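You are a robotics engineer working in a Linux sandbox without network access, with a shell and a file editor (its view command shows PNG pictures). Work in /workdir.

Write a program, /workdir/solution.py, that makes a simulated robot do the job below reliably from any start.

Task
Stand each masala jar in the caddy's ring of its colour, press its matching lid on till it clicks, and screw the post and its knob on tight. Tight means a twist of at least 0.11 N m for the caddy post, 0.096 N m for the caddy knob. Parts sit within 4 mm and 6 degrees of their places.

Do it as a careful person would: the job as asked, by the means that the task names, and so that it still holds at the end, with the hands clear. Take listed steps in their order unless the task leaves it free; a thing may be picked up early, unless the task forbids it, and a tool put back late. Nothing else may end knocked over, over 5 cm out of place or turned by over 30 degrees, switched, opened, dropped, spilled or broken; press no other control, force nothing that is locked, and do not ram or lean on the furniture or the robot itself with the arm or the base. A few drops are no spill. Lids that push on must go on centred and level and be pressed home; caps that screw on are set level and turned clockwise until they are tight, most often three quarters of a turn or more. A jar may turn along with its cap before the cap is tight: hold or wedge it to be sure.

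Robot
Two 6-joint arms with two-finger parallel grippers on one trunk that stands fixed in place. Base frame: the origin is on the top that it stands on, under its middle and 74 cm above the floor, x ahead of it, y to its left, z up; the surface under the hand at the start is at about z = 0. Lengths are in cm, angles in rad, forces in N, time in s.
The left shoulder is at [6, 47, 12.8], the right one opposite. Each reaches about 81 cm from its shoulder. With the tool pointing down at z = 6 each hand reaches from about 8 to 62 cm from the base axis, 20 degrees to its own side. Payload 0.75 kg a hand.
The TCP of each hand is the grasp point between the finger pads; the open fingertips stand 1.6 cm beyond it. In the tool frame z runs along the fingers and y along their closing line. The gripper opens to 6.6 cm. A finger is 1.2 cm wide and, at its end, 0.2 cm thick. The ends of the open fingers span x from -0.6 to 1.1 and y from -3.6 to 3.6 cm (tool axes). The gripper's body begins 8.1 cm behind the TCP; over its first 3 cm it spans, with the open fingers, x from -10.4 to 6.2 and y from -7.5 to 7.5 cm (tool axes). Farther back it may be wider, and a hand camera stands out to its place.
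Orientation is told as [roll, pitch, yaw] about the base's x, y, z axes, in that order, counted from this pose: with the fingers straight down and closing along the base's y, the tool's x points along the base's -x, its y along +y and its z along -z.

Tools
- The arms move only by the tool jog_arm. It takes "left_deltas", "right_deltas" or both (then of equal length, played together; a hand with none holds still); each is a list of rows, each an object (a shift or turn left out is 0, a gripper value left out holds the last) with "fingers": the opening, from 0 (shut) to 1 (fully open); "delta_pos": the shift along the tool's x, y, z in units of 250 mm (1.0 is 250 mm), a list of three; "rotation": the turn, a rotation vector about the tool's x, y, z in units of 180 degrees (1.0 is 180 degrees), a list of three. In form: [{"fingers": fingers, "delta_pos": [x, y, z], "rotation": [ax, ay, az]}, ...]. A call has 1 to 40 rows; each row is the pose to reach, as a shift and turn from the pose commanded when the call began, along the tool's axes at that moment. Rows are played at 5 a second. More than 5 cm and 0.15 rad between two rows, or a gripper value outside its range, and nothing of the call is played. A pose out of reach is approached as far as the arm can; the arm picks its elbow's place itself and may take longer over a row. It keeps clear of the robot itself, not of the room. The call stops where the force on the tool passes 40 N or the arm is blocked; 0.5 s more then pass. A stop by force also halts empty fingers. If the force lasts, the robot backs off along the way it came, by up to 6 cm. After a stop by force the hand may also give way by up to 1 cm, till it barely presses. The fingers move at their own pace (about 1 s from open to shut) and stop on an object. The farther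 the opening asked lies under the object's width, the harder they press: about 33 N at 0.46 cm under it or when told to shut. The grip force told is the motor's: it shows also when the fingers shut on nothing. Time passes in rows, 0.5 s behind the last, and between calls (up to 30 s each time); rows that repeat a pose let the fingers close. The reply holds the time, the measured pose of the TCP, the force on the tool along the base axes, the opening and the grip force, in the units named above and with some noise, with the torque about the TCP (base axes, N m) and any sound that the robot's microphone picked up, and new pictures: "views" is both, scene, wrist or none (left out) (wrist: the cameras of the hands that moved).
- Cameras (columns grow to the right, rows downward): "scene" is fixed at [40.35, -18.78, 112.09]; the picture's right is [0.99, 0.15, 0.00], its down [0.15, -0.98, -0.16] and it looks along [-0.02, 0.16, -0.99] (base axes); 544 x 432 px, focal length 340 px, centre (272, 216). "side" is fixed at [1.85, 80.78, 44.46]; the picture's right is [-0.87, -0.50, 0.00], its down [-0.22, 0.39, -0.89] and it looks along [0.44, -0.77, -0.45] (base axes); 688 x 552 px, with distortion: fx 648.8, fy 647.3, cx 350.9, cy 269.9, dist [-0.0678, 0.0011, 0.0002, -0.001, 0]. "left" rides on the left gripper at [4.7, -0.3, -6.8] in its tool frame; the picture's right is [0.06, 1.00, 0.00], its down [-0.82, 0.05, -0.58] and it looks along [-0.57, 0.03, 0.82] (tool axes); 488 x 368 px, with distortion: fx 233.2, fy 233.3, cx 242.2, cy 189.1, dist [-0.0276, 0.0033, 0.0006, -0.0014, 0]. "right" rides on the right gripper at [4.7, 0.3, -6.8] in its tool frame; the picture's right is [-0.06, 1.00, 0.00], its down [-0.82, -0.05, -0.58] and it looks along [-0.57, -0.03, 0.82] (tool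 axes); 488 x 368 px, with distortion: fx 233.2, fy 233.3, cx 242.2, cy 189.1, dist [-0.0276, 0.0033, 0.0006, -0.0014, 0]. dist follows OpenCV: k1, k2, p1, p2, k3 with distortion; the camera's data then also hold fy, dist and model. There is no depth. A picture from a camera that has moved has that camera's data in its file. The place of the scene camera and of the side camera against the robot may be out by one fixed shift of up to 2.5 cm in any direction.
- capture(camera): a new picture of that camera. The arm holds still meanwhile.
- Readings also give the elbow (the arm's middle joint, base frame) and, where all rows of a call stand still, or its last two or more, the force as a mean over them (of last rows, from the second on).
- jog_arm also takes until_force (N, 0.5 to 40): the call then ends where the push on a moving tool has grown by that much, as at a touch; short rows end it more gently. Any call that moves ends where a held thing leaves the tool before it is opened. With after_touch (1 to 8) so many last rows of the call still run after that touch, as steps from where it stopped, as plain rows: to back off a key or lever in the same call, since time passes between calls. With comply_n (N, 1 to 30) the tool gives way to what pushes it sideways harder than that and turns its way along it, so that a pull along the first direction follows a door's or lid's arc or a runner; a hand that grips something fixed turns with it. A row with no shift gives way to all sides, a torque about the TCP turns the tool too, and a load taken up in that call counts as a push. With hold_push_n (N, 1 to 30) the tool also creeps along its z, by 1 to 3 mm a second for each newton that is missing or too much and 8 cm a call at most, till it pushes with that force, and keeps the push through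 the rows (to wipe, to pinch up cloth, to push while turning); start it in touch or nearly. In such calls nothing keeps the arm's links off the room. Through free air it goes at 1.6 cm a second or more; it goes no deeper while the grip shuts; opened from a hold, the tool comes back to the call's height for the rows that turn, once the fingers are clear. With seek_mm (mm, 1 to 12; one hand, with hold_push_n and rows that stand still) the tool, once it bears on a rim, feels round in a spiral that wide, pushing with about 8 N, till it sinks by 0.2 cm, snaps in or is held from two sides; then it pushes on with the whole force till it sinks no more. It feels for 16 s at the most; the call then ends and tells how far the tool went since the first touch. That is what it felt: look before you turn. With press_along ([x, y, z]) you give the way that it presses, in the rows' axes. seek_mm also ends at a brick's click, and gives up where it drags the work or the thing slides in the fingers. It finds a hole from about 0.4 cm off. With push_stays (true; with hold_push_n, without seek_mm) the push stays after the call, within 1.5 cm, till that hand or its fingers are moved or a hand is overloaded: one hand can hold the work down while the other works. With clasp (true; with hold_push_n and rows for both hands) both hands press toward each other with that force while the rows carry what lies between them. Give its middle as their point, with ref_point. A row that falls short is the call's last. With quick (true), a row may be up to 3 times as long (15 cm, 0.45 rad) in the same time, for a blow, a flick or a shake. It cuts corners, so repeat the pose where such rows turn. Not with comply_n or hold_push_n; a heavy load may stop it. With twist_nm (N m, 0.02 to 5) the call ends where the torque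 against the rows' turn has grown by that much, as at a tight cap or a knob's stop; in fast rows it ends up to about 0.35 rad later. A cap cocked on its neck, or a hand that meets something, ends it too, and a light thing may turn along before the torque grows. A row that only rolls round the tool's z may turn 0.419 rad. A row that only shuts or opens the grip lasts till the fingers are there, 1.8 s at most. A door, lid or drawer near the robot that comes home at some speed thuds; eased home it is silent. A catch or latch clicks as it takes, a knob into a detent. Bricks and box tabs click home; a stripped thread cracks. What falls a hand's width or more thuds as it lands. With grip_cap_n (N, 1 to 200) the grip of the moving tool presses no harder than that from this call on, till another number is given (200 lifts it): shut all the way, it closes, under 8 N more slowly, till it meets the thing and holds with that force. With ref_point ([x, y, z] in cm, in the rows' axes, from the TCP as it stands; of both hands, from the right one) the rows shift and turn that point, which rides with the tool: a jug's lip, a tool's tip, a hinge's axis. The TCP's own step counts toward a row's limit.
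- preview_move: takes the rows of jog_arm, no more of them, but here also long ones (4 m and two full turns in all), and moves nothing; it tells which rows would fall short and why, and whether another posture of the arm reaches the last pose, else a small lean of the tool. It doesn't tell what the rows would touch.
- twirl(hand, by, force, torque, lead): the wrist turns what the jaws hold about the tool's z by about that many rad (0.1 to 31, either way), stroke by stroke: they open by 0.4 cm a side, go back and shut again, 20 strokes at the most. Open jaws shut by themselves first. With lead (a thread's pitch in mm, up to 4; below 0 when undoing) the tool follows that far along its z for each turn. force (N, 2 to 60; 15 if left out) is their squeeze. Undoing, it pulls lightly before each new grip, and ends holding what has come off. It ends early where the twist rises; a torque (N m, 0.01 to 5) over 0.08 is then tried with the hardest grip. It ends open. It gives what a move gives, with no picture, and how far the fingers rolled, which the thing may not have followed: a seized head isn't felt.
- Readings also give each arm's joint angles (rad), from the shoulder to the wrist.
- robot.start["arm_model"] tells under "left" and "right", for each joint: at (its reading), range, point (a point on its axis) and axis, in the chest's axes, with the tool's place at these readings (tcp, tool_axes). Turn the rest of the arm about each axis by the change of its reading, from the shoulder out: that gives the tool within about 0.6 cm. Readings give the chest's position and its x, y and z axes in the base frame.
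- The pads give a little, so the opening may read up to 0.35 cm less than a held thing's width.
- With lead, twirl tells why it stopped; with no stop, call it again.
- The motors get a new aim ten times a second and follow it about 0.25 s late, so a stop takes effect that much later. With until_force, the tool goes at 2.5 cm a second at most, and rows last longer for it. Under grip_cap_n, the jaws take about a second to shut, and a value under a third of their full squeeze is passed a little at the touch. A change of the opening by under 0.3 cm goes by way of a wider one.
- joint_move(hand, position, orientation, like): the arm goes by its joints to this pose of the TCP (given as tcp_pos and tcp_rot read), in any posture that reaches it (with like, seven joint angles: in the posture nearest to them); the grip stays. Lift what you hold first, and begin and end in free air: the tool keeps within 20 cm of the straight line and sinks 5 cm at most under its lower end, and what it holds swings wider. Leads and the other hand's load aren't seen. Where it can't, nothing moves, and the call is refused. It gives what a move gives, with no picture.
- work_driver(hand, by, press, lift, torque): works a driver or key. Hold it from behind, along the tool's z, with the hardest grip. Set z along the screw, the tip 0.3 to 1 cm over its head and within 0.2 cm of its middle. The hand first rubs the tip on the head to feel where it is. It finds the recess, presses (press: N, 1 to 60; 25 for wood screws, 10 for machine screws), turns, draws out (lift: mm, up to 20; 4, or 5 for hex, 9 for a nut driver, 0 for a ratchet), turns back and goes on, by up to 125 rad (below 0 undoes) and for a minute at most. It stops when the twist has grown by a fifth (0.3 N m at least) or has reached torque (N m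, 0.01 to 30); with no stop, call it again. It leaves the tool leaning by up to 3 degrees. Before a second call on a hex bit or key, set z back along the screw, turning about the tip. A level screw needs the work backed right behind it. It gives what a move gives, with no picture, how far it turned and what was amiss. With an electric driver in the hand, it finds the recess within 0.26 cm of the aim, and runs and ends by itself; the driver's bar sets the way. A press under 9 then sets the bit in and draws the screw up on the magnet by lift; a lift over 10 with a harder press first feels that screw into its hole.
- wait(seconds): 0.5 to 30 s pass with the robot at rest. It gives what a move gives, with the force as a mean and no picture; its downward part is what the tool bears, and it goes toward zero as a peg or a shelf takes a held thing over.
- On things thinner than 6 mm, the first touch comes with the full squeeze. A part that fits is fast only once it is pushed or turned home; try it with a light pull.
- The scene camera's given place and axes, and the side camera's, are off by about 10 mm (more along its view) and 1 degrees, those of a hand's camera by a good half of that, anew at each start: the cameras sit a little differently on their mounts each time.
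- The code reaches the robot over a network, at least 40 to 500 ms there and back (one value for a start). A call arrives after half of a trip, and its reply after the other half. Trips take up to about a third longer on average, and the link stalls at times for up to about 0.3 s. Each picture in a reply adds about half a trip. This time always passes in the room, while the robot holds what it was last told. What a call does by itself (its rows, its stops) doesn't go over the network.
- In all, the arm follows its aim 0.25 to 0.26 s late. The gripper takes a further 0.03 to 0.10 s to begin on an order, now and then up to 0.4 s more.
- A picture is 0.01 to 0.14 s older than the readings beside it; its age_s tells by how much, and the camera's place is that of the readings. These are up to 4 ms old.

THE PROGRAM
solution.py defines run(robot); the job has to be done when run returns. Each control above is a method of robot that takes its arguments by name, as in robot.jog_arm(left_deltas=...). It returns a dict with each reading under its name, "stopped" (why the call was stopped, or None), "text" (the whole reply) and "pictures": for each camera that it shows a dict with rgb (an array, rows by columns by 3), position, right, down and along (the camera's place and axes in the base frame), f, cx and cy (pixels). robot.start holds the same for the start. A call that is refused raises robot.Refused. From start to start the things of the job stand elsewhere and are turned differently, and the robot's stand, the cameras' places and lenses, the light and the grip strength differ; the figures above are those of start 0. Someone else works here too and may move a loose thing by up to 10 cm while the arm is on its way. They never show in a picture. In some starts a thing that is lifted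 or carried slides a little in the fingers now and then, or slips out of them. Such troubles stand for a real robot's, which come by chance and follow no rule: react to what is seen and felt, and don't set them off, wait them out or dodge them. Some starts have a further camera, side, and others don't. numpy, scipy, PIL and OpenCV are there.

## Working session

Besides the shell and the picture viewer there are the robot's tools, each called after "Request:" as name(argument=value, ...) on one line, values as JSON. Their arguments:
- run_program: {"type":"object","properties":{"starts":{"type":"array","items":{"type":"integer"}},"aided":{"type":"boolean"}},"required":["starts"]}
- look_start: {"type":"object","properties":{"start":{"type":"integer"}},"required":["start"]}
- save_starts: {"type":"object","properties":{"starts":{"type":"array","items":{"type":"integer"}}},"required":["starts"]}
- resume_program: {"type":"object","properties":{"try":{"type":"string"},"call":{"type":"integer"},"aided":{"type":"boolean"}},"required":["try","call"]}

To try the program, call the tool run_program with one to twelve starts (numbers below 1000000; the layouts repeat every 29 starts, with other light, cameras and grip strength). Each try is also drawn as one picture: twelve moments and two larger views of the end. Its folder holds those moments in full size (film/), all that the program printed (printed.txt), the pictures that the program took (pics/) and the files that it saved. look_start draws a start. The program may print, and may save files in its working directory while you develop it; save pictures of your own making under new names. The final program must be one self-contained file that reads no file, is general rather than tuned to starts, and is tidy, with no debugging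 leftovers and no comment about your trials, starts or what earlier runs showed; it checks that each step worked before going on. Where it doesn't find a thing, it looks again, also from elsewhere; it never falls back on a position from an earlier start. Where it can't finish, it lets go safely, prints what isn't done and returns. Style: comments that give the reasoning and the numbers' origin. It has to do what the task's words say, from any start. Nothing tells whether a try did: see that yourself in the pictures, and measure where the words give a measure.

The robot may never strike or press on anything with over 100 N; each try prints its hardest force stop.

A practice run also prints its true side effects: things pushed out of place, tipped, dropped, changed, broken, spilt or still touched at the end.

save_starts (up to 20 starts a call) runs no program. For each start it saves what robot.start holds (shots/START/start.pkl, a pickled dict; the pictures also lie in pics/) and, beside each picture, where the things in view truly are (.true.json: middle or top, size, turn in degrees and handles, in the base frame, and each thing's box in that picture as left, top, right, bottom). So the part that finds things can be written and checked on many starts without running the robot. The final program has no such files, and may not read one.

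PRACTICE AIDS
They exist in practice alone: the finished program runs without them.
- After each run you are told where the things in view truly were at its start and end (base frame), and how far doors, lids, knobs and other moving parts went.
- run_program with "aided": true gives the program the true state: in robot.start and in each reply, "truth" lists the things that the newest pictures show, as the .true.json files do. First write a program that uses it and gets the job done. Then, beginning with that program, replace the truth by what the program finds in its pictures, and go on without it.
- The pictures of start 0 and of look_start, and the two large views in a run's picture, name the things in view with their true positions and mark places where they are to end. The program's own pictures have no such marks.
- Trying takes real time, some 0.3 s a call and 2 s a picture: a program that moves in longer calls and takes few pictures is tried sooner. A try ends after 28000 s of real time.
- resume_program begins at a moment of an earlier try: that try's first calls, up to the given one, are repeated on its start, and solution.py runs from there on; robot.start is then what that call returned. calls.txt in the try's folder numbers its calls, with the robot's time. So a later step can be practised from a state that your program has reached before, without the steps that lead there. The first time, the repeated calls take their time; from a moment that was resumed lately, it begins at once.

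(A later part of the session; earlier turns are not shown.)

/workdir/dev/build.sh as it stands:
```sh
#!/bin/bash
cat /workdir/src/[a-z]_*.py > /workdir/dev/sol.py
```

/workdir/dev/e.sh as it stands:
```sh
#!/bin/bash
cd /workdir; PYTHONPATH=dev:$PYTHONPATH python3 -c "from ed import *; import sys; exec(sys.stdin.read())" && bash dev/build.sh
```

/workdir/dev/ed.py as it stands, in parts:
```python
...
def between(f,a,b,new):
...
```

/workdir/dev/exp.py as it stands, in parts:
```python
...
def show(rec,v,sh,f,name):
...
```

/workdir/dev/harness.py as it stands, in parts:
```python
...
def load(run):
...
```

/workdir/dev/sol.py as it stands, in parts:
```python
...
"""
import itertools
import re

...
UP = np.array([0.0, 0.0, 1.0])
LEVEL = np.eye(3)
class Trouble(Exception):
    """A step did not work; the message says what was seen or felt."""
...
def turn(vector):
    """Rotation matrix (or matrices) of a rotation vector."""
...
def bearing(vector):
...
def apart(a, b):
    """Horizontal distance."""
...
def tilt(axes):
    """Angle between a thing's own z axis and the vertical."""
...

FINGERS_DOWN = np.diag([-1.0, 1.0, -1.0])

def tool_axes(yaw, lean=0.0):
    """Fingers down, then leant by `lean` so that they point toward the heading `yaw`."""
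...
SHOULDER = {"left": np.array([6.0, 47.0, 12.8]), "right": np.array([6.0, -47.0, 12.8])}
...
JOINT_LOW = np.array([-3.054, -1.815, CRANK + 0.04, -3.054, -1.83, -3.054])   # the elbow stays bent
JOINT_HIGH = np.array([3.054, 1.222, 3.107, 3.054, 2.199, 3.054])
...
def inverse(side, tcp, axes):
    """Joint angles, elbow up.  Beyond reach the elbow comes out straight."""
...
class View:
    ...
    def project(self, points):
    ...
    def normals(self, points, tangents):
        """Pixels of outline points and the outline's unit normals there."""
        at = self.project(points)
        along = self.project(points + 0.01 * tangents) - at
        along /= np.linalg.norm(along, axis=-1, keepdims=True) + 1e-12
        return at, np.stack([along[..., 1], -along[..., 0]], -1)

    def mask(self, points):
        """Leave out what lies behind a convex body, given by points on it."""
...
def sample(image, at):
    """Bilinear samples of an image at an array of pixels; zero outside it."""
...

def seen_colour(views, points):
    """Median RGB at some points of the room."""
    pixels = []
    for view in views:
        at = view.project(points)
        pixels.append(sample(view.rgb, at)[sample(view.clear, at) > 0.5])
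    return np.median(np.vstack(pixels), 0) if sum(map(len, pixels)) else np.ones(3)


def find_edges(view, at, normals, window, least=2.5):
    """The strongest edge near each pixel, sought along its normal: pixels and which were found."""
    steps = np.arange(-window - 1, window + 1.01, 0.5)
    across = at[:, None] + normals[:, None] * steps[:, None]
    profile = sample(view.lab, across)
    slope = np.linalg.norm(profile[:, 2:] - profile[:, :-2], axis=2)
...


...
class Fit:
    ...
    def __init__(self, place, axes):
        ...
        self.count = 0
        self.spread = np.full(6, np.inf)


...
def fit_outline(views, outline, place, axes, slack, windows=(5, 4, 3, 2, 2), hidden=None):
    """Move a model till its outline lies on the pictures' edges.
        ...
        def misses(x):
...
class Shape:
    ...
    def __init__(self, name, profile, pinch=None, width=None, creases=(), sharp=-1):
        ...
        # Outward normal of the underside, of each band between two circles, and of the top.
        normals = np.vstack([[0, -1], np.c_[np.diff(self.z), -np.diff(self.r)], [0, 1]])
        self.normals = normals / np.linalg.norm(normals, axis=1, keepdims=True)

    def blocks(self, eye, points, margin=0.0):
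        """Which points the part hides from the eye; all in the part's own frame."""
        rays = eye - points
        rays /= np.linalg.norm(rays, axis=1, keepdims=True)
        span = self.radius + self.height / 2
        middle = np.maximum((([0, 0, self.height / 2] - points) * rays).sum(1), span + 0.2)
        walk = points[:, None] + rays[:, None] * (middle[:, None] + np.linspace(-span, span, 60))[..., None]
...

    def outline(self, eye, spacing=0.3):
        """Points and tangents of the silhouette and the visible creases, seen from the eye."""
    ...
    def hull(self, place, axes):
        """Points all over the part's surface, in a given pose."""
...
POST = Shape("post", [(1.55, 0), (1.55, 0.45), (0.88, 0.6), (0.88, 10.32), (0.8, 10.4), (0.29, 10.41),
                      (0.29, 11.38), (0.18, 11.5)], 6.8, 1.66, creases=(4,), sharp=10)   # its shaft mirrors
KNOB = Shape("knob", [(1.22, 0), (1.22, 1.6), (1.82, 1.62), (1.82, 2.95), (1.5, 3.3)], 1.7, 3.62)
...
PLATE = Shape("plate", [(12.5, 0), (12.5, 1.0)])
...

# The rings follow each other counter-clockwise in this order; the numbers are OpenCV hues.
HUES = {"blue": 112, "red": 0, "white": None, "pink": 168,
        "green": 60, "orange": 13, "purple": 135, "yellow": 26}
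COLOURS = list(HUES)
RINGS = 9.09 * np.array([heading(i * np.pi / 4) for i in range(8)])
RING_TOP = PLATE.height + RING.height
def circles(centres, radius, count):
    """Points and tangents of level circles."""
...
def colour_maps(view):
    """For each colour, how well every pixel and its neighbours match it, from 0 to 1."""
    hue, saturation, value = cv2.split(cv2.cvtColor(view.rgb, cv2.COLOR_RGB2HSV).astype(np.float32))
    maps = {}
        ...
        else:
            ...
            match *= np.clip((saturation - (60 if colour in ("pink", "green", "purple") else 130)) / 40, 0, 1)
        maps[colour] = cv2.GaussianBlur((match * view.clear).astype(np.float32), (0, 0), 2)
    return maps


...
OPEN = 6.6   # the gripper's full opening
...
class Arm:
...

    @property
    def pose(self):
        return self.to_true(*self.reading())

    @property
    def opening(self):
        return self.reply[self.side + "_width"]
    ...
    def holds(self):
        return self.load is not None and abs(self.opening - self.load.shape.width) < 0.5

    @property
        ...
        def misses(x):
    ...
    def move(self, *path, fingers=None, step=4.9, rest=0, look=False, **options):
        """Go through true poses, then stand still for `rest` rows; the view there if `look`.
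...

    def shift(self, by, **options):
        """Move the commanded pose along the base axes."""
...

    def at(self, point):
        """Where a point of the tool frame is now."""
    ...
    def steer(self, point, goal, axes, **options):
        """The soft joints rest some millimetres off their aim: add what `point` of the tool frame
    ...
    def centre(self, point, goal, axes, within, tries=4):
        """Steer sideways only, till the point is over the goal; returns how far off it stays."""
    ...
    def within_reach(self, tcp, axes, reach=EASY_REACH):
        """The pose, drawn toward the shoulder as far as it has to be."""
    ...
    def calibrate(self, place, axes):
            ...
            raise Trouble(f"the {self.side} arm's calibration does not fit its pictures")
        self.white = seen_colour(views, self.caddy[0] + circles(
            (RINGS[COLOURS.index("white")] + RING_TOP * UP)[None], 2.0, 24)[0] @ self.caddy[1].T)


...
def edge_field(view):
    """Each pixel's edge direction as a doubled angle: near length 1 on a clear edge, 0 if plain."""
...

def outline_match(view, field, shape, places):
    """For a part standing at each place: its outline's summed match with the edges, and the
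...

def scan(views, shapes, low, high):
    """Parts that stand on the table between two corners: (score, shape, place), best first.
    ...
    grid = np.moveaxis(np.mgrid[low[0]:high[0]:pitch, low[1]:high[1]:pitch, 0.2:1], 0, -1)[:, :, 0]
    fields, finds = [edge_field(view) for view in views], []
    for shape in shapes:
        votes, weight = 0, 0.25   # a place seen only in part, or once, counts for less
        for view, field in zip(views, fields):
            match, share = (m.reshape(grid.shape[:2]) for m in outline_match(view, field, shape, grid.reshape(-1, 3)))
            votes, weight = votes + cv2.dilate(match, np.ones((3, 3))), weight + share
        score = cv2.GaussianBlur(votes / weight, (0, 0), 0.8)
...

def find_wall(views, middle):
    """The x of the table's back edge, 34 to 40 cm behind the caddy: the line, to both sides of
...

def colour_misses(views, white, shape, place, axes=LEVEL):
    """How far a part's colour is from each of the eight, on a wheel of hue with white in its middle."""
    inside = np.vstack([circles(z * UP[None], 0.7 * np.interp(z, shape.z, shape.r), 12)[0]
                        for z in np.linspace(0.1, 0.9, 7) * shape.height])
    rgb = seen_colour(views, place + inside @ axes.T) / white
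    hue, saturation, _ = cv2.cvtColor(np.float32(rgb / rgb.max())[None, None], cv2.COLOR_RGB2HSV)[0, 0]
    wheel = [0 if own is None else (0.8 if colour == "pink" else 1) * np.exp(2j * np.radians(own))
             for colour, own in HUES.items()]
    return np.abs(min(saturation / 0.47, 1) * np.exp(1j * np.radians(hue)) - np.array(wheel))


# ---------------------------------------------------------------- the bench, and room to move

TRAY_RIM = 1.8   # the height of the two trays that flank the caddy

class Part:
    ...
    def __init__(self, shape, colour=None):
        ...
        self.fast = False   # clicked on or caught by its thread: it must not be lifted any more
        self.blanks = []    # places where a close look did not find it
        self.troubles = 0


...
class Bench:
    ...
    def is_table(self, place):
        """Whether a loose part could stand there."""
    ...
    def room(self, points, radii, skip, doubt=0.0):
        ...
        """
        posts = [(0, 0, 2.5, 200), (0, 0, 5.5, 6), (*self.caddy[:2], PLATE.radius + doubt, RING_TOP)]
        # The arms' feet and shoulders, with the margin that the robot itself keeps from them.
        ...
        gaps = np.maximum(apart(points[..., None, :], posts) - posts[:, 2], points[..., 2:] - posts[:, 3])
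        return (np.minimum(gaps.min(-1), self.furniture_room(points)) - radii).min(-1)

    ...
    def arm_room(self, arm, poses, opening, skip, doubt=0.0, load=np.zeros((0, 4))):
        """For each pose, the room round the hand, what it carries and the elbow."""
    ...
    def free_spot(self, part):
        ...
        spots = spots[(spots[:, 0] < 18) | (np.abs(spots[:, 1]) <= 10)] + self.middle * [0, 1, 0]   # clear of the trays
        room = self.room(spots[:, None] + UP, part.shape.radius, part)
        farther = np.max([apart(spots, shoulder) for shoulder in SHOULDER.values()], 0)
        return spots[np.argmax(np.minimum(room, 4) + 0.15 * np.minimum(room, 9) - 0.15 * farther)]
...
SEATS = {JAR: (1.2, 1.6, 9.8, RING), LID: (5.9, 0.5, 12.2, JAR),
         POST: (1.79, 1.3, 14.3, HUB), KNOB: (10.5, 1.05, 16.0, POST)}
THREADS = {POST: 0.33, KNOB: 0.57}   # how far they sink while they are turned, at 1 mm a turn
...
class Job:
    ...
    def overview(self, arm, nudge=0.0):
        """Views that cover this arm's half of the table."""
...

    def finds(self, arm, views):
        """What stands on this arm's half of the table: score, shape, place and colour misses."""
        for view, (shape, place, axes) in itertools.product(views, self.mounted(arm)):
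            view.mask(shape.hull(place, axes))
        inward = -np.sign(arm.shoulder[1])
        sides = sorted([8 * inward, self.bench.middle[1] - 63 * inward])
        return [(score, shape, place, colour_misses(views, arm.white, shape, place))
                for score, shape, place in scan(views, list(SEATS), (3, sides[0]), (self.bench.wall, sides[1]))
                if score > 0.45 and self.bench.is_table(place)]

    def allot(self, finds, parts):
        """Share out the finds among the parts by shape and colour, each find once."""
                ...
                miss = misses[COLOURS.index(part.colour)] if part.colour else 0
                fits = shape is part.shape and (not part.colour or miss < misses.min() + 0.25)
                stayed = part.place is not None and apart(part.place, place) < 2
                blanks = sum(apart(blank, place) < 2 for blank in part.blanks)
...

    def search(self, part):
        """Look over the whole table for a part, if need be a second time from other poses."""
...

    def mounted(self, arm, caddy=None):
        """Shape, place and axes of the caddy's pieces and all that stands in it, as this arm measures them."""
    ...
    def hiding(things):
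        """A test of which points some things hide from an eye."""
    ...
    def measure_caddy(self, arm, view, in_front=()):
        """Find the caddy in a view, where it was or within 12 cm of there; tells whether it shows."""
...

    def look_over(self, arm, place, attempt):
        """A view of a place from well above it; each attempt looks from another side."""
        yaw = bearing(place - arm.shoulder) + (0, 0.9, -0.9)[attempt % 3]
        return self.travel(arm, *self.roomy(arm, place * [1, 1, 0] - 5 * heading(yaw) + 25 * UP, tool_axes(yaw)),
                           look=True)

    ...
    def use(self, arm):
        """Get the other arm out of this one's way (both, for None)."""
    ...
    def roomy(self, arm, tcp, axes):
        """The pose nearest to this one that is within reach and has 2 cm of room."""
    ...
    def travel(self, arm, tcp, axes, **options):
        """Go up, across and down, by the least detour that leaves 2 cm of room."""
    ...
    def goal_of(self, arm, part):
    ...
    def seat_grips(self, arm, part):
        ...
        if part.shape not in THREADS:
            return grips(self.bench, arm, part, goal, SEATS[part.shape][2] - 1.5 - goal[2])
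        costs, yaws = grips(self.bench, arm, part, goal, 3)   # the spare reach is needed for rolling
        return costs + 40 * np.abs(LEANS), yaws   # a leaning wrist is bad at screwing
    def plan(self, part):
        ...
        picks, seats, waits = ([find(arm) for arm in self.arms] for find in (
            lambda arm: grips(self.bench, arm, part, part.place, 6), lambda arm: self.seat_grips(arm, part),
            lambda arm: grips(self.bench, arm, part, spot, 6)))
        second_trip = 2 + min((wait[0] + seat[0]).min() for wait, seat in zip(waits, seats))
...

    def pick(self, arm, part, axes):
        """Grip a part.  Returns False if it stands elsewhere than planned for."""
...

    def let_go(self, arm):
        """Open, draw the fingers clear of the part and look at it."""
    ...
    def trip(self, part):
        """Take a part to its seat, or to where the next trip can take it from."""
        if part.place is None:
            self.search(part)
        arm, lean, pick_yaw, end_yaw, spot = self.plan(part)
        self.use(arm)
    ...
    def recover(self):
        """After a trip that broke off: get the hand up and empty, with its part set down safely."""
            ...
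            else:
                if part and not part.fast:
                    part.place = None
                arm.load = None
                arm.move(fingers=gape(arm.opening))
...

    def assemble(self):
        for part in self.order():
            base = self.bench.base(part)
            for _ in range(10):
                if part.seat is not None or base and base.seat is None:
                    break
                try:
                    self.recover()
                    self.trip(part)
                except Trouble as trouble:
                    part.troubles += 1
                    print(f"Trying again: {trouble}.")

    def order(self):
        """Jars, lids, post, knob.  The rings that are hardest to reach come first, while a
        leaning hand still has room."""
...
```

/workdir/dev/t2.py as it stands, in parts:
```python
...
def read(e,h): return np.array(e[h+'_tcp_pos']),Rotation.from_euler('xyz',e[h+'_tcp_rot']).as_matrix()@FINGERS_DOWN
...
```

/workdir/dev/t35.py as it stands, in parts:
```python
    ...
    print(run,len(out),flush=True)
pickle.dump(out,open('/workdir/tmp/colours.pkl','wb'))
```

```bash
cd /workdir/dev && cat > t36.py <<'EOF'
from harness import *
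from sol import *
D=pickle.load(open('/workdir/tmp/colours.pkl','rb'))
wheel=np.array([0 if own is None else (0.8 if c=="pink" else 1)*np.exp(2j*np.radians(own)) for c,own in HUES.items()])
def hs(rgb):
    h=cv2.cvtColor(np.float32(rgb/np.maximum(rgb.max(-1,keepdims=True),1e-3)).reshape(-1,1,3),cv2.COLOR_RGB2HSV)[:,0]; return h[:,0],h[:,1]
def m_old(o,fr=0.7):
    h,s=hs(np.median(o['S'][fr],0)/o['white']); return np.abs(min(s[0]/.47,1)*np.exp(1j*np.radians(h[0]))-wheel)
def m_top(o,fr,q):
    px=np.vstack([o['S'][f] for f in fr])/o['white']; h,s=hs(px); keep=s>=np.quantile(s,q)
    h,s=hs(np.median(px[keep],0)); return np.abs(min(s[0]/.47,1)*np.exp(1j*np.radians(h[0]))-wheel)
def ev(name,f):
    for kind in('close','over'):
        R=[]
        for o in D:
            if o['kind']!=kind or len(o['S'][0.7])<10: continue
            m=f(o); i=COLOURS.index(o['colour']); R.append((np.delete(m,i).min()-m[i],o['colour']+' '+o['shape'],COLOURS[np.argsort(m+9*(np.arange(8)==i))[0]],o['run'][4:],o['n']))
        R.sort(); print(name,kind,len(R),'wrong',sum(r[0]<0 for r in R),['%.2f %s>%s'%r[:3] for r in R[:7]])
ev('old',m_old); ev('0.8',lambda o:m_old(o,.8)); ev('0.88',lambda o:m_old(o,.88))
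for fr in [(.7,),(.8,),(.7,.88)]:
    for q in(.3,.5): ev('top %s %s'%(fr,q),lambda o:m_top(o,fr,q))
EOF
python3 t36.py
```

```text
old close 237 wrong 7 ['-0.53 purple jar>white', '-0.50 purple jar>white', '-0.47 purple jar>white', '-0.18 purple jar>white', '-0.15 purple jar>white', '-0.03 pink jar>red', '-0.01 red jar>pink']
old over 192 wrong 0 ['0.15 purple jar>blue', '0.19 purple jar>blue', '0.25 red jar>orange', '0.25 red jar>orange', '0.25 pink jar>red', '0.26 purple jar>blue', '0.26 red jar>orange']
0.8 close 237 wrong 1 ['-0.10 pink jar>red', '0.11 pink jar>red', '0.15 pink jar>red', '0.19 pink jar>red', '0.21 red jar>orange', '0.22 pink jar>red', '0.23 red jar>orange']
0.8 over 192 wrong 0 ['0.15 purple jar>pink', '0.20 purple jar>blue', '0.22 red jar>orange', '0.22 red jar>orange', '0.23 pink jar>red', '0.25 red jar>orange', '0.26 red jar>orange']
0.88 close 237 wrong 0 ['0.02 pink jar>red', '0.09 pink jar>red', '0.11 pink jar>red', '0.20 pink lid>red', '0.22 red jar>orange', '0.23 red jar>orange', '0.23 red jar>orange']
0.88 over 192 wrong 0 ['0.13 purple jar>blue', '0.17 purple jar>pink', '0.17 pink jar>red', '0.19 red jar>orange', '0.22 pink jar>red', '0.22 red jar>orange', '0.23 purple jar>blue']
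top (0.7,) 0.3 close 237 wrong 4 ['-0.24 purple jar>white', '-0.22 purple jar>white', '-0.17 pink jar>red', '-0.05 purple jar>white', '0.02 purple jar>white', '0.14 pink jar>red', '0.15 pink jar>red']
top (0.7,) 0.3 over 192 wrong 0 ['0.25 red jar>orange', '0.28 pink jar>red', '0.28 red jar>orange', '0.30 pink jar>red', '0.30 pink lid>red', '0.31 red jar>orange', '0.31 pink lid>red']
top (0.7,) 0.5 close 237 wrong 1 ['-0.16 pink jar>red', '0.10 pink jar>red', '0.11 pink jar>red', '0.12 red jar>orange', '0.13 pink jar>red', '0.14 pink jar>red', '0.15 orange jar>red']
top (0.7,) 0.5 over 192 wrong 0 ['0.24 pink jar>red', '0.24 red jar>orange', '0.25 pink jar>red', '0.26 pink jar>red', '0.28 red jar>orange', '0.29 pink jar>red', '0.29 pink lid>red']
top (0.8,) 0.3 close 237 wrong 1 ['-0.03 pink jar>red', '0.11 pink jar>red', '0.15 pink jar>red', '0.18 pink jar>red', '0.18 pink jar>red', '0.20 pink lid>red', '0.21 red jar>orange']
top (0.8,) 0.3 over 192 wrong 0 ['0.20 pink jar>red', '0.23 pink jar>red', '0.23 pink jar>red', '0.24 red jar>orange', '0.26 red jar>orange', '0.28 red jar>orange', '0.28 pink jar>red']
top (0.8,) 0.5 close 237 wrong 1 ['-0.13 pink jar>red', '0.11 pink jar>red', '0.14 pink jar>red', '0.14 pink jar>red', '0.16 red jar>orange', '0.16 pink jar>red', '0.17 pink jar>red']
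top (0.8,) 0.5 over 192 wrong 0 ['0.17 pink jar>red', '0.20 pink jar>red', '0.21 red jar>orange', '0.22 pink jar>red', '0.25 pink jar>red', '0.27 red jar>orange', '0.27 pink jar>red']
top (0.7, 0.88) 0.3 close 237 wrong 1 ['-0.07 pink jar>red', '0.15 pink jar>red', '0.19 pink jar>red', '0.20 pink jar>red', '0.20 red jar>orange', '0.21 pink jar>red', '0.22 orange jar>red']
top (0.7, 0.88) 0.3 over 192 wrong 0 ['0.22 red jar>orange', '0.25 pink jar>red', '0.26 pink jar>red', '0.28 red jar>orange', '0.28 red jar>orange', '0.28 red jar>orange', '0.29 red jar>orange']
top (0.7, 0.88) 0.5 close 237 wrong 1 ['-0.17 pink jar>red', '0.11 pink jar>red', '0.14 pink jar>red', '0.16 red jar>orange', '0.18 orange jar>red', '0.19 pink jar>red', '0.19 pink lid>red']
top (0.7, 0.88) 0.5 over 192 wrong 0 ['0.20 pink jar>red', '0.20 red jar>orange', '0.21 pink jar>red', '0.23 pink jar>red', '0.23 red jar>orange', '0.24 pink jar>red', '0.26 pink jar>red']
```

```bash
cd /workdir/dev && cat >> t36.py <<'EOF'
print()
for q in (0,0.3):
  for c in COLOURS:
    for sh in('jar','lid'):
        R=[]
        for o in D:
            if o['colour']==c and o['shape']==sh and len(o['S'][.8])>=10:
                px=np.vstack([o['S'][f] for f in (.8,)])/o['white']; h,s=hs(px); keep=s>=np.quantile(s,q); h,s=hs(np.median(px[keep],0))
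                R.append(((h[0]-2*(HUES[c] or 0)+180)%360-180+2*(HUES[c] or 0),s[0]))
        R=np.array(R); print(q,c,sh,len(R),'hue',np.percentile(R[:,0],[0,10,50,90,100]).round(0),'sat',np.percentile(R[:,1],[0,10,50,90,100]))
EOF
python3 t36.py | tail -32
```

```text
0 blue jar 26 hue [218. 219. 222. 228. 236.] sat [0.41 0.46 0.52 0.63 0.67]
0 blue lid 28 hue [223. 224. 225. 226. 227.] sat [0.7  0.71 0.72 0.74 0.75]
0 red jar 34 hue [0. 2. 4. 6. 7.] sat [0.51 0.53 0.69 0.78 0.8 ]
0 red lid 24 hue [1. 1. 1. 2. 3.] sat [0.77 0.78 0.8  0.82 0.85]
0 white jar 24 hue [-169.   21.  101.  143.  162.] sat [0.   0.01 0.03 0.04 0.05]
0 white lid 29 hue [-170. -153.   14.  133.  155.] sat [0.   0.01 0.01 0.07 0.09]
0 pink jar 25 hue [334. 337. 339. 345. 352.] sat [0.26 0.28 0.36 0.42 0.43]
0 pink lid 24 hue [331. 331. 333. 335. 337.] sat [0.37 0.4  0.43 0.45 0.46]
0 green jar 26 hue [102. 106. 117. 121. 124.] sat [0.34 0.37 0.43 0.51 0.54]
0 green lid 24 hue [119. 121. 123. 124. 124.] sat [0.55 0.59 0.6  0.61 0.64]
0 orange jar 24 hue [23. 25. 26. 28. 31.] sat [0.57 0.61 0.73 0.79 0.87]
0 orange lid 28 hue [23. 23. 25. 27. 27.] sat [0.82 0.83 0.85 0.87 0.9 ]
0 purple jar 33 hue [254. 258. 260. 278. 291.] sat [0.33 0.38 0.45 0.49 0.52]
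0 purple lid 24 hue [261. 262. 263. 266. 269.] sat [0.58 0.61 0.63 0.64 0.64]
0 yellow jar 30 hue [48. 48. 53. 58. 59.] sat [0.5  0.52 0.69 0.8  0.83]
0 yellow lid 26 hue [50. 51. 52. 53. 53.] sat [0.81 0.82 0.83 0.85 0.86]
0.3 blue jar 26 hue [220. 221. 224. 226. 229.] sat [0.5  0.52 0.62 0.66 0.71]
0.3 blue lid 28 hue [224. 224. 225. 226. 227.] sat [0.72 0.72 0.73 0.74 0.75]
0.3 red jar 34 hue [1. 2. 4. 6. 7.] sat [0.6  0.64 0.72 0.81 0.84]
0.3 red lid 24 hue [1. 1. 2. 2. 3.] sat [0.78 0.8  0.81 0.85 0.86]
0.3 white jar 24 hue [-178.  -92.   98.  143.  148.] sat [0.01 0.02 0.03 0.05 0.11]
0.3 white lid 29 hue [-177. -148.   17.  124.  178.] sat [0.   0.01 0.02 0.08 0.1 ]
0.3 pink jar 25 hue [336. 337. 338. 344. 349.] sat [0.34 0.36 0.39 0.44 0.47]
0.3 pink lid 24 hue [331. 332. 333. 336. 338.] sat [0.39 0.41 0.44 0.46 0.47]
0.3 green jar 26 hue [ 96. 111. 117. 119. 124.] sat [0.41 0.43 0.49 0.55 0.57]
0.3 green lid 24 hue [120. 121. 123. 124. 124.] sat [0.58 0.6  0.61 0.62 0.64]
0.3 orange jar 24 hue [20. 25. 26. 27. 28.] sat [0.69 0.7  0.79 0.84 0.9 ]
0.3 orange lid 28 hue [23. 24. 25. 26. 27.] sat [0.84 0.85 0.87 0.89 0.91]
0.3 purple jar 33 hue [257. 258. 260. 279. 282.] sat [0.4  0.45 0.48 0.52 0.57]
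0.3 purple lid 24 hue [262. 262. 263. 265. 268.] sat [0.61 0.62 0.64 0.65 0.66]
0.3 yellow jar 30 hue [46. 47. 53. 55. 57.] sat [0.61 0.67 0.72 0.83 0.88]
0.3 yellow lid 26 hue [49. 50. 52. 52. 53.] sat [0.82 0.83 0.85 0.86 0.87]
```

```bash
cd /workdir/dev && cat > t37.py <<'EOF'
exec(open('t36.py').read().split("ev('old'")[0])
SH={"blue":(224,.67),"red":(2,.74),"white":(0,0),"pink":(336,.42),"green":(120,.55),"orange":(26,.82),"purple":(268,.54),"yellow":(52,.77)}
W=np.array([s*np.exp(1j*np.radians(h)) for h,s in SH.values()])
def m(o,fr,q):
    px=np.vstack([o['S'][f] for f in fr])/o['white']; h,s=hs(px); keep=s>=np.quantile(s,q)
    h,s=hs(np.median(px[keep],0)); return 1.5*np.abs(s[0]*np.exp(1j*np.radians(h[0]))-W)
for fr in [(.7,),(.8,),(.88,)]:
    for q in(0,.3,.5): ev('%s %s'%(fr,q),lambda o:m(o,fr,q))
EOF
python3 t37.py
```

```text
(0.7,) 0 close 237 wrong 6 ['-0.48 purple jar>white', '-0.45 purple jar>white', '-0.43 purple jar>white', '-0.37 red jar>pink', '-0.23 purple jar>white', '-0.20 purple jar>white', '0.20 orange jar>red']
(0.7,) 0 over 192 wrong 0 ['0.03 blue jar>purple', '0.04 red jar>pink', '0.05 red jar>pink', '0.07 red jar>pink', '0.09 orange jar>red', '0.09 red jar>pink', '0.09 red jar>pink']
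(0.7,) 0.3 close 237 wrong 5 ['-0.27 purple jar>white', '-0.25 purple jar>white', '-0.14 purple jar>white', '-0.10 red jar>pink', '-0.08 purple jar>white', '0.14 purple jar>white', '0.18 yellow jar>orange']
(0.7,) 0.3 over 192 wrong 0 ['0.20 orange jar>red', '0.21 orange jar>red', '0.27 orange jar>red', '0.27 orange jar>red', '0.28 orange jar>red', '0.29 orange jar>red', '0.29 red jar>pink']
(0.7,) 0.5 close 237 wrong 0 ['0.15 red jar>orange', '0.18 orange jar>red', '0.19 yellow jar>orange', '0.21 pink jar>red', '0.23 yellow jar>orange', '0.28 red jar>pink', '0.28 red jar>orange']
(0.7,) 0.5 over 192 wrong 0 ['0.29 orange jar>red', '0.32 orange jar>red', '0.32 orange jar>red', '0.32 orange jar>red', '0.33 orange jar>red', '0.34 orange jar>red', '0.34 red jar>orange']
(0.8,) 0 close 237 wrong 0 ['0.15 pink jar>white', '0.19 blue jar>purple', '0.26 pink jar>white', '0.27 orange jar>red', '0.27 blue jar>purple', '0.29 red jar>pink', '0.31 red jar>pink']
(0.8,) 0 over 192 wrong 0 ['0.02 blue jar>purple', '0.02 red jar>pink', '0.04 purple jar>pink', '0.05 red jar>pink', '0.05 red jar>pink', '0.06 red jar>pink', '0.08 red jar>pink']
(0.8,) 0.3 close 237 wrong 0 ['0.27 blue jar>purple', '0.27 orange jar>red', '0.27 yellow jar>orange', '0.27 yellow jar>orange', '0.27 red jar>orange', '0.29 red jar>orange', '0.29 red jar>orange']
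(0.8,) 0.3 over 192 wrong 0 ['0.23 red jar>pink', '0.25 orange jar>red', '0.26 red jar>pink', '0.27 orange jar>red', '0.27 red jar>pink', '0.28 orange jar>red', '0.28 orange jar>red']
(0.8,) 0.5 close 237 wrong 0 ['0.21 red jar>orange', '0.22 orange jar>red', '0.22 yellow jar>orange', '0.22 red jar>orange', '0.23 red jar>orange', '0.25 pink jar>red', '0.25 red jar>orange']
(0.8,) 0.5 over 192 wrong 0 ['0.29 orange jar>red', '0.30 white jar>pink', '0.31 red jar>orange', '0.33 orange jar>red', '0.34 orange jar>red', '0.34 orange jar>red', '0.36 orange jar>red']
(0.88,) 0 close 237 wrong 0 ['0.14 pink jar>white', '0.18 red jar>pink', '0.19 blue jar>purple', '0.23 purple jar>white', '0.27 blue jar>purple', '0.27 orange jar>red', '0.27 red jar>pink']
(0.88,) 0 over 192 wrong 6 ['-0.06 red jar>pink', '-0.03 red jar>pink', '-0.02 red jar>pink', '-0.02 red jar>pink', '-0.01 red jar>pink', '-0.00 red jar>pink', '0.01 red jar>pink']
(0.88,) 0.3 close 237 wrong 0 ['0.25 blue jar>purple', '0.27 yellow jar>orange', '0.27 yellow jar>orange', '0.28 red jar>orange', '0.29 red jar>orange', '0.29 red jar>orange', '0.30 red jar>orange']
(0.88,) 0.3 over 192 wrong 0 ['0.19 red jar>pink', '0.19 red jar>pink', '0.23 red jar>pink', '0.26 orange jar>red', '0.27 orange jar>red', '0.27 orange jar>red', '0.27 green jar>white']
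(0.88,) 0.5 close 237 wrong 0 ['0.21 yellow jar>orange', '0.22 red jar>orange', '0.26 yellow jar>orange', '0.27 red jar>orange', '0.28 orange jar>red', '0.29 red jar>orange', '0.29 yellow jar>orange']
(0.88,) 0.5 over 192 wrong 0 ['0.28 white jar>pink', '0.29 orange jar>red', '0.31 red jar>orange', '0.33 orange jar>red', '0.34 red jar>orange', '0.35 orange jar>red', '0.36 orange jar>red']
```

```bash
cd /workdir && cp -r src tmp/src_039 && dev/e.sh <<'EOF'
sub(A,'import itertools\n','import functools\nimport itertools\n')
sub(A,'''FINGERS_DOWN = np.diag''','''def unit(vectors):
    return vectors / (np.linalg.norm(vectors, axis=-1, keepdims=True) + 1e-12)


def tipped(up):
    """The axes of a round thing that was tipped till its own z axis points along `up`."""
    return turn(unit(np.cross(UP, up)) * np.arccos(np.clip(up[2], -1, 1)))


FINGERS_DOWN = np.diag''')
sub(B,'''        along = self.project(points + 0.01 * tangents) - at
        along /= np.linalg.norm(along, axis=-1, keepdims=True) + 1e-12
''','''        along = unit(self.project(points + 0.01 * tangents) - at)
''')
between(B,'def seen_colour','def find_edges','''def seen_colours(views, points):
    """The RGB values at some points of the room, from all views that show them."""
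    pixels = [sample(view.rgb, at)[sample(view.clear, at) > 0.5] for view in views for at in [view.project(points)]]
    return np.vstack(pixels) + 1.0 if sum(map(len, pixels)) else np.ones((1, 3))


''')
sub(D,'''        self.white = seen_colour(views, self.caddy[0] + circles(
            (RINGS[COLOURS.index("white")] + RING_TOP * UP)[None], 2.0, 24)[0] @ self.caddy[1].T)
''','''        white_ring = circles((RINGS[COLOURS.index("white")] + RING_TOP * UP)[None], 2.0, 24)[0]
        self.white = np.median(seen_colours(views, self.caddy[0] + white_ring @ self.caddy[1].T), 0)
''')
sub(C,'''        normals = np.vstack([[0, -1], np.c_[np.diff(self.z), -np.diff(self.r)], [0, 1]])
        self.normals = normals / np.linalg.norm(normals, axis=1, keepdims=True)
''','''        self.normals = unit(np.vstack([[0, -1], np.c_[np.diff(self.z), -np.diff(self.r)], [0, 1]]))
''')
sub(C,'''        rays = eye - points
        rays /= np.linalg.norm(rays, axis=1, keepdims=True)
        span = self.radius + self.height / 2
''','''        rays, span = unit(eye - points), self.radius + self.height / 2
''')
between(C,'# The rings follow each other','RINGS =','''# The rings follow each other counter-clockwise in this order.  Hue (degrees) and saturation are
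# those that the hand cameras show.
SHADES = {"blue": (224, 0.67), "red": (2, 0.74), "white": (0, 0), "pink": (336, 0.42),
          "green": (120, 0.55), "orange": (26, 0.82), "purple": (268, 0.54), "yellow": (52, 0.77)}
COLOURS = list(SHADES)
''')
between(C,'    hue, saturation, value = cv2.split','        maps[colour] =','''    hue, saturation, value = cv2.split(cv2.cvtColor(view.rgb.astype(np.float32), cv2.COLOR_RGB2HSV))
    maps = {}
    for colour, (own_hue, own_saturation) in SHADES.items():
        if colour == "white":
            match = np.clip((0.2 - saturation) / 0.08, 0, 1) * np.clip((value - 80) / 30, 0, 1)
        else:
            match = np.exp(-0.5 * (((hue - own_hue + 180) % 360 - 180) / 10) ** 2) * (value > 30)
            match *= np.clip((saturation - (0.24 if own_saturation < 0.6 else 0.51)) / 0.16, 0, 1)
''')
between(E,'def outline_match','def scan(','''@functools.lru_cache(None)
def coarse_outline(shape, distance, height):
    points, tangents = shape.outline(np.array([distance + 0.1, 0, height]), 0.55)
    return np.float32(points), np.float32(unit(tangents))


def outline_match(view, field, shape, places, ups):
    """For a part at each place, its axis along each of `ups`: its outline's summed match with
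    the edges, and the visible share, both as fractions of the whole outline."""
    match, share = np.zeros((2, len(places)), np.float32)
    away = view.eye - places
    height = (away * ups).sum(1)
    aside = away - height[:, None] * ups
    bands = 2 * np.round((np.linalg.norm(aside, axis=1) + 1j * height) / 2)   # one outline serves 2 cm
    shown = sample(view.clear, view.project(places + shape.height / 2 * ups)) > 0.5
    shown &= (np.linalg.norm(away, axis=1) < 58) & (-away @ view.axes[:, 2] > 4)
    for band in np.unique(bands[shown]):
        chosen = np.flatnonzero(shown & (bands == band))
        points, tangents = coarse_outline(shape, band.real, band.imag)
        facing, up = unit(aside[chosen]), ups[chosen]
        to_camera = np.float32(np.stack([facing, np.cross(up, facing), up], 1) @ view.axes)
        local, along = points @ to_camera - np.float32(away[chosen] @ view.axes)[:, None], tangents @ to_camera
        dx, dy = (along[..., i] * local[..., 2] - along[..., 2] * local[..., i] for i in (0, 1))
        cos, sin, clear = np.moveaxis(sample(field, view.pixels(local)), -1, 0)
        agreement = (cos * (dy * dy - dx * dx) - sin * 2 * dx * dy) / (dx * dx + dy * dy + 1e-9)
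        match[chosen], share[chosen] = (agreement * clear).mean(1), clear.mean(1)
    return match, share


''')
sub(E,'''    fields, finds = [edge_field(view) for view in views], []
''','''    fields, places, finds = [edge_field(view) for view in views], grid.reshape(-1, 3), []
''')
sub(E,'''            match, share = (m.reshape(grid.shape[:2]) for m in outline_match(view, field, shape, grid.reshape(-1, 3)))
''','''            match, share = np.reshape(outline_match(view, field, shape, places, 0 * places + UP), (2, *grid.shape[:2]))
''')
sub(E,'def find_wall(','''def rummage(views, shape, colour, low, high):
    """The likeliest poses of a part that may lie any way round, with its middle between two corners.

    Random poses are tried on blurred edges; the best 300 then climb on ever sharper ones.
    """
    generator, fields = np.random.default_rng(0), [edge_field(view) for view in views]
    maps = [colour_maps(view)[colour] if colour else view.clear for view in views]

    def coloured(middles):
        shares = [sample(np.dstack([own, view.clear]), view.project(middles)) for view, own in zip(views, maps)]
        return np.divide(*(np.sum(shares, 0) + [0, 0.25]).T)

    def scores(middles, ups, blur):
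        match, share = np.sum([outline_match(view, cv2.GaussianBlur(field, (0, 0), blur), shape,
                                             middles - shape.height / 2 * ups, ups)
                               for view, field in zip(views, fields)], 0)
        return match / (share + 0.5) * (0.5 + coloured(middles))

    middles = generator.uniform(low, high, (int(40 * np.prod(high - low)), 3))
    middles = middles[np.argsort(-coloured(middles) * generator.uniform(0.5, 1, len(middles)))[:200000]]
    middles = middles[:20000] if colour else middles
    ups = unit(generator.normal(size=middles.shape) + UP)
    best = np.argsort(-scores(middles, ups, 3))[:300]
    for jitter in 0.5 * 0.75 ** np.arange(8):
        noise = generator.normal(size=(2, 30, len(best), 3)) * jitter * (np.arange(30) > 0)[:, None, None]
        middles = (middles[best] + noise[0]).reshape(-1, 3)
        ups = unit(ups[best] + noise[1] / max(shape.radius, shape.height / 2)).reshape(-1, 3)
        merit = scores(middles, ups, 0.5 + 4 * jitter).reshape(30, -1)
        best = (merit.argmax(0) * len(best) + np.arange(len(best)))[np.argsort(-merit.max(0))]
    kept = []
    for middle, up in zip(middles[best], ups[best]):
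        if all(np.linalg.norm(middle - other[0]) + 2 * np.linalg.norm(up - other[1]) > 0.8 for other in kept):
            kept.append((middle, up))
    return [(middle - shape.height / 2 * up, tipped(up)) for middle, up in kept[:8]]


def find_wall(''')
i=open(E).read().index('def colour_misses')
s=open(E).read()[:i]+'''def colour_misses(views, white, shape, place, axes=LEVEL):
    """How far a part's colour is from each of the eight, on a wheel of hue with white in its middle.

    The palest two fifths of its pixels are left out: a jar's bottom mirrors the lamp.
    """
    inside = np.vstack([circles(z * UP[None], 0.8 * np.interp(z, shape.z, shape.r), 12)[0]
                        for z in np.linspace(0.1, 0.9, 7) * shape.height])
    pixels = seen_colours(views, place + inside @ axes.T) / white
    paleness = pixels.min(1) / pixels.max(1)
    rgb = np.median(pixels[paleness <= np.quantile(paleness, 0.6)], 0)
    hue, saturation, _ = cv2.cvtColor(np.float32(rgb)[None, None], cv2.COLOR_RGB2HSV)[0, 0]
    wheel = np.array([s * np.exp(1j * np.radians(h)) for h, s in [(hue, saturation), *SHADES.values()]])
    return 1.5 * np.abs(wheel[1:] - wheel[0])
'''
open(E,'w').write(s)

sub(D,'''        return self.load is not None and abs(self.opening - self.load.shape.width) < 0.5
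''','''        return self.load is not None and self.opening > 0.3
''')
between(D,'    def shift(self','    def at(self','')
sub(B,'''        self.spread = np.full(6, np.inf)
''','''        self.spread = np.full(6, np.inf)
''')

sub(F,'''        self.blanks = []    # places where a close look did not find it
        self.troubles = 0
''','''        self.lost = False   # it fell, or was not where it had been seen
        self.blanks = []    # places where a close look did not find it
        self.trips = self.troubles = 0

    @property
    def stands(self):
        """Whether it stands upright on the table or a tray."""
        return self.place[2] < 0.9 and tilt(self.axes) < 0.1

    def is_like(self, misses):
        """Whether a thing with these colour misses can be this part."""
        return not self.colour or misses[COLOURS.index(self.colour)] < misses.min() + 0.15

    def cylinders(self):
        """Upright cylinders that cover it: x, y, radius, top."""
        return [(*(self.place + z * self.axes[:, 2] + r * np.sin(tilt(self.axes)) * UP), r) for r, z in self.shape.tiers]
''')
between(F,'        posts = [(0, 0, 2.5, 200)','        return (np.minimum(gaps','''        # x, y, top, radius: the table, the robot's mast and the caddy,
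        posts = [(0, 0, TRAY_RIM * (doubt > 0), 200), (0, 0, 200, 2.5), (0, 0, 6, 5.5),
                 (*self.caddy[:2], RING_TOP, PLATE.radius + doubt)]
        # and the arms' feet and shoulders, with the margin that the robot itself keeps from them.
        posts += [(*s[:2], top, r) for s in SHOULDER.values() for top, r in [(3, 11), (19, 8.8)]]
        posts = np.array(posts + [(*top, r + doubt) for part in self.parts
                                  if part is not skip and part.place is not None for *top, r in part.cylinders()])
        gaps = np.maximum(apart(points[..., None, :], posts) - posts[:, 3], points[..., 2:] - posts[:, 2])
''')
sub(F,'''"""Upright cylinders that cover it: x, y, radius, top."""''','''"""Upright cylinders that cover it: x, y, top, radius."""''')
sub(F,'''        room = self.room(spots[:, None] + UP, part.shape.radius, part)
''','''        room = self.room(spots[:, None] + UP, part.shape.radius, part)
''')
i=open(F).read().index('LEANS = ')
s=open(F).read()[:i]+'''# The last three serve to stand up a part that lies on its side.
LEANS = np.array([-0.45, -0.3, -0.15, 0, 0.06, 0.12, 0.18, 0.25, 0.35, 0.45, 0.55, 0.7, 0.85, 1.0])


def pinch_point(shape):
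    """The tool frame's point that goes to a part's axis: the middle of the pads' tips, or the
    wrist's own axis for a part that is to be screwed."""
    return np.array([0.0 if shape in (POST, KNOB) else 0.25, 0, 1.2])


def grip_pose(shape, place, axes, stance=LEVEL):
    """The pose in which a tool with these axes holds a part; stance is the part's own axes."""
    return place + shape.pinch * stance[:, 2] - axes @ pinch_point(shape), axes


def headroom(shape, stance):
    """How far above their grip the fingertips are 1 cm clear of the part."""
    return ((shape.z - shape.pinch) * stance[2, 2] + shape.r * np.sin(tilt(stance))).max() + 1.4


def look_pose(shape, place, axes, stance=LEVEL):
    """From where a part is measured before it is gripped: just above it, and 6 cm back."""
    return grip_pose(shape, place + headroom(shape, stance) * UP - 6 * axes[:, 2], axes, stance)


def gape(width):
    """The opening with which the fingers go round a part."""
    return min(1.4 * width + 1.3, OPEN)


def grips(bench, arm, part, place, rise, stance=LEVEL):
    """For each of LEANS, the cost of the best yaw to hold the part at a place, and that yaw.

    Against the part, the tool leans about the closing line only, so that both pads meet it at
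    one height.  The hand must be able to rise straight up from there by `rise`.
    """
    span = 140 if tilt(stance) < 0.5 else 180
    yaws = bearing(place - arm.shoulder) + np.radians(np.arange(-span, span + 1, 10))
    costs = np.full((len(LEANS), len(yaws)), np.inf)
    for (i, lean), (j, yaw) in itertools.product(enumerate(LEANS), enumerate(yaws)):
        tcp, axes = grip_pose(part.shape, place, stance @ tool_axes(yaw, lean), stance)
        poses = [(tcp, axes), (tcp + rise * UP, axes)]
        stretch, q = arm.stretch(*poses[1]), np.array([inverse(arm.side, *pose) for pose in poses])
        # Near a straight wrist, two joints would have to spin for a small turn of the tool.
        if stretch < 0 and ((q > JOINT_LOW + 0.12) & (q < JOINT_HIGH - 0.12)).all() and q[:, 4].min() > 0.25:
            room = min(bench.arm_room(arm, poses, gape(part.shape.width), part).min(),
                       bench.arm_room(arm, [look_pose(part.shape, place, axes, stance)], OPEN, part)[0])
            costs[i, j] = (4 * tilt(-axes) ** 2 + 40 * axes[2, 1] ** 2 + 0.12 * q[0, 5] ** 2
                           + 0.15 * max(stretch + 2, 0) ** 2 + 2 * max(1.5 - room, 0) ** 2 + 20 * max(0.4 - room, 0))
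    return costs.min(1), yaws[costs.argmin(1)]
'''
open(F,'w').write(s)

sub(G,'''                fits = shape is part.shape and (not part.colour or miss < misses.min() + 0.25)
''','''                fits = shape is part.shape and part.is_like(misses)
''')
between(G,'    def search(self, part)','    def mounted(self','''    def locate(self, arm, views, part, low, high):
        """Find a part that may lie any way round, also on other things; tells whether it shows."""
        shape, hidden = part.shape, self.hiding(self.mounted(arm)[1:])
        fits = [fit_outline(views, shape.outline, *pose, [0.3, 0.3, 0.3, 0.1, 0.1, 0.1], hidden=hidden)
                for pose in rummage(views, shape, part.colour, low, high)]
        for fit in sorted(fits, key=lambda fit: -fit.support):
            if (fit.support > 0.55 and fit.count > 60 and sum(apart(blank, fit.place) < 2 for blank in part.blanks) < 2
                    and part.is_like(colour_misses(views, arm.white, shape, fit.place, fit.axes))):
                part.place, part.axes = fit.place, tipped(fit.axes[:, 2]) if tilt(fit.axes) > 0.1 else LEVEL
                part.fast = shape in THREADS and np.linalg.norm(fit.place - self.goal_of(arm, part)) < 0.8
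                return True
        return False

    def search(self, part):
        """Look for a part: from three sides round its last place, then over the whole table, and
        if need be a second time from other poses."""
        last = self.bench.middle if part.place is None else part.place * [1, 1, 0]
        arms = sorted(self.arms, key=lambda arm: apart(arm.shoulder, last))
        part.lost = part.fast = False
        self.use(arms[0])
        views = [self.look_over(arms[0], last, attempt, fingers=OPEN) for attempt in range(3)]
        part.place = None
        if self.locate(arms[0], views, part, last - [13, 13, 0], last + 13):
            return
        for nudge, arm in itertools.product((0, 1), arms):
            views = self.overview(arm, nudge)
            self.allot(self.finds(arm, views), [p for p in self.bench.parts if p.seat is None and (
                p.place is None or p.stands and p.place[1] * arm.shoulder[1] > 0)])
            if part.place is not None or self.locate(arm, views, part, *self.half(arm)):
                return
        raise Trouble(f"the {part.name} is not to be seen")

    def spot(self, arm, part, view):
        """Measure a part in a close view.  One that stands on the table may have been moved by 13 cm."""
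        if part.fast:
            guesses = [self.goal_of(arm, part) + 0.2 * UP] * self.measure_caddy(arm, view)
        elif part.stands:
            others = [p.place for p in self.bench.parts if p is not part and p.place is not None]
            guesses = [place for score, _, place in scan([view], [part.shape], part.place - 13, part.place + 13)[:6]
                       if score > 0.35 and self.bench.is_table(place) and all(apart(place, p) > 2.5 for p in others)]
            guesses.sort(key=lambda place: apart(place, part.place) > 1.5)
        else:
            guesses = [part.place]
        for place in guesses:
            fit = self.refit(arm, part, view, place, 0.5)
            if fit.support > 0.5 and part.is_like(colour_misses([view], arm.white, part.shape, fit.place, fit.axes)):
                part.place, part.axes = fit.place, tipped(fit.axes[:, 2])
                return True
        return False

    def refit(self, arm, part, view, place, doubt):
        """Fit a part to a view, near a place."""
        swing = 0 if part.stands or part.fast else 0.05
        return fit_outline([view], part.shape.outline, place, part.axes, [doubt, doubt, doubt / 2, swing, swing, swing],
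                           (8, 6, 5, 4, 3, 2, 2), None if part.stands else self.hiding(self.mounted(arm)[1:]))

''')
sub(G,'''    def finds(self, arm, views):''','''    def half(self, arm):
        """Two corners of the layer in which things lie on this arm's half of the table."""
        inward = -np.sign(arm.shoulder[1])
        sides = sorted([8 * inward, self.bench.middle[1] - 63 * inward])
        return np.array([3, sides[0], 0.5]), np.array([self.bench.wall, sides[1], 4])

    def finds(self, arm, views):''')
between(G,'''        for view, (shape, place, axes) in itertools.product(views, self.mounted(arm)):''','''    def allot(''','''        for view, (shape, place, axes) in itertools.product(views, self.mounted(arm)):
            view.mask(shape.hull(place, axes))
        return [(score, shape, place, colour_misses(views, arm.white, shape, place))
                for score, shape, place in scan(views, list(SEATS), *self.half(arm))
                if score > 0.45 and self.bench.is_table(place)]

''')
sub(G,'''    def look_over(self, arm, place, attempt):''','''    def look_over(self, arm, place, attempt, **options):''')
sub(G,'''tool_axes(yaw)),
                           look=True)''','''tool_axes(yaw)),
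                           look=True, **options)''')
sub(G,'''            return grips(self.bench, arm, part, goal, SEATS[part.shape][2] - 1.5 - goal[2])
''','''            costs, yaws = grips(self.bench, arm, part, goal, SEATS[part.shape][2] - 1.5 - goal[2])
            return costs + 100 * (LEANS > 0.6), yaws
''')
sub(G,'grips(self.bench, arm, part, part.place, 6), lambda arm: self.seat_grips(arm, part),\n            lambda','grips(self.bench, arm, part, part.place, 6, part.axes),\n            lambda arm: self.seat_grips(arm, part), lambda')
between(G,'    def pick(self','    def let_go(','''    def pick(self, arm, part, hold):
        """Grip a part; hold is the tool's axes against it.  Returns False if it is not as planned for."""
        shape, planned, point = part.shape, part.place, pinch_point(part.shape)
        tcp, axes = look_pose(shape, part.place, part.axes @ hold, part.axes)
        view = self.travel(arm, *arm.within_reach(tcp, axes), fingers=OPEN, look=True)
        if not self.spot(arm, part, view):
            view = self.travel(arm, *self.roomy(arm, tcp + 10 * UP - 4 * axes[:, 2], axes), look=True)
            if not self.spot(arm, part, view):
                part.blanks.append(planned)
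                part.lost = True
            return False
        if apart(part.place, planned) > 3:
            return False
        axes, over = part.axes @ hold, headroom(shape, part.axes)
        arm.move(arm.within_reach(*grip_pose(shape, part.place + (over + 1.5) * UP, axes, part.axes)),
                 fingers=gape(shape.width))
        fit = self.refit(arm, part, arm.steer(point, part.pinch + over * UP, axes, look=True), part.place, 0.2)
        if fit.support < 0.4:
            return False
        part.place, part.axes = fit.place, tipped(fit.axes[:, 2])
        arm.centre(point, part.pinch, axes, 0.3)
        arm.steer(point, part.pinch + 0.6 * UP, axes)
        arm.steer(point, part.pinch, axes)
        if arm.at(point)[2] > part.pinch[2] + 0.2:
            arm.steer(point, part.pinch, axes)
        arm.centre(point, part.pinch, axes, 0.15, 2)
        self.grip(arm, part)
        return True

    @staticmethod
    def grip(arm, part):
        arm.move(fingers=0)
        if abs(arm.opening - part.shape.width) > 0.4:
            part.blanks.append(part.place)
            raise Trouble(f"the fingers shut to {arm.opening} cm, which is not the {part.name}'s width")
        tcp, axes = arm.pose
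        arm.load, arm.clicked = part, False
        arm.foot, arm.load_axes = axes.T @ (part.place - tcp) * [1, 0, 1], axes.T @ part.axes

''')
sub(F,'''    @property
    def stands(self):''','''    @property
    def pinch(self):
        return self.place + self.shape.pinch * self.axes[:, 2]

    @property
    def stands(self):''')
sub(G,'''        if part.place is None:
            self.search(part)
        arm, lean''','''        if part.place is None or part.lost:
            self.search(part)
        arm, lean''')
sub(G,'''                if part and not part.fast:
                    part.place = None
''','''                if part and not part.fast:
                    part.place, part.axes, part.lost = arm.at(arm.foot), LEVEL, True
''')
between(G,'    def assemble(self','    def order(self','''    def assemble(self):
        order, base = self.order(), self.bench.base
        while due := [part for part in order if part.seat is None and part.trips < 16 and part.troubles < 8
                      and (not base(part) or base(part).seat is not None)]:
            # A part that keeps giving trouble waits till the others of its kind are out of its way.
            part = min(due, key=lambda part: (list(SEATS).index(part.shape), part.troubles // 3))
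            part.trips += 1
            try:
                self.recover()
                self.trip(part)
            except Trouble as trouble:
                part.troubles += 1
                print(f"Trying again: {trouble}.")

''')
EOF
grep -n "room(" src/*.py | grep -v "def " ; grep -n "HUES\|seen_colour(" dev/sol.py
```

```text
src/f_bench.py:80:        return (self.furniture_room(place) > 0 and place[1] < self.middle[1] + 63 and apart(place, self.caddy) > PLATE.radius + 1
src/f_bench.py:97:        return (np.minimum(gaps.min(-1), self.furniture_room(points)) - radii).min(-1)
src/f_bench.py:103:        return self.furniture_room(np.array(
src/f_bench.py:110:        return np.minimum(self.room(points, balls[:, 3], skip, doubt), self.elbow_room(arm, poses))
src/f_bench.py:116:        room = self.room(spots[:, None] + UP, part.shape.radius, part)
src/f_bench.py:145:    return grip_pose(shape, place + headroom(shape, stance) * UP - 6 * axes[:, 2], axes, stance)
src/f_bench.py:168:            room = min(bench.arm_room(arm, poses, gape(part.shape.width), part).min(),
src/f_bench.py:169:                       bench.arm_room(arm, [look_pose(part.shape, place, axes, stance)], OPEN, part)[0])
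src/g_job.py:309:        room = self.bench.arm_room(arm, poses, OPEN, None)
src/g_job.py:326:            room = self.bench.arm_room(arm, route, OPEN, arm.load, 2.5, arm.load_points()).min()
src/g_job.py:393:        axes, over = part.axes @ hold, headroom(shape, part.axes)
src/g_job.py:456:        rooms = self.bench.arm_room(arm, poses, arm.opening, arm.load, 0, arm.load_points())
src/g_job.py:581:        axes = about_z(-arm.roll(point, axes, -self.turn_room(arm, point, axes, -1),
src/g_job.py:617:            room = self.turn_room(arm, arm.foot, axes, 1)
```

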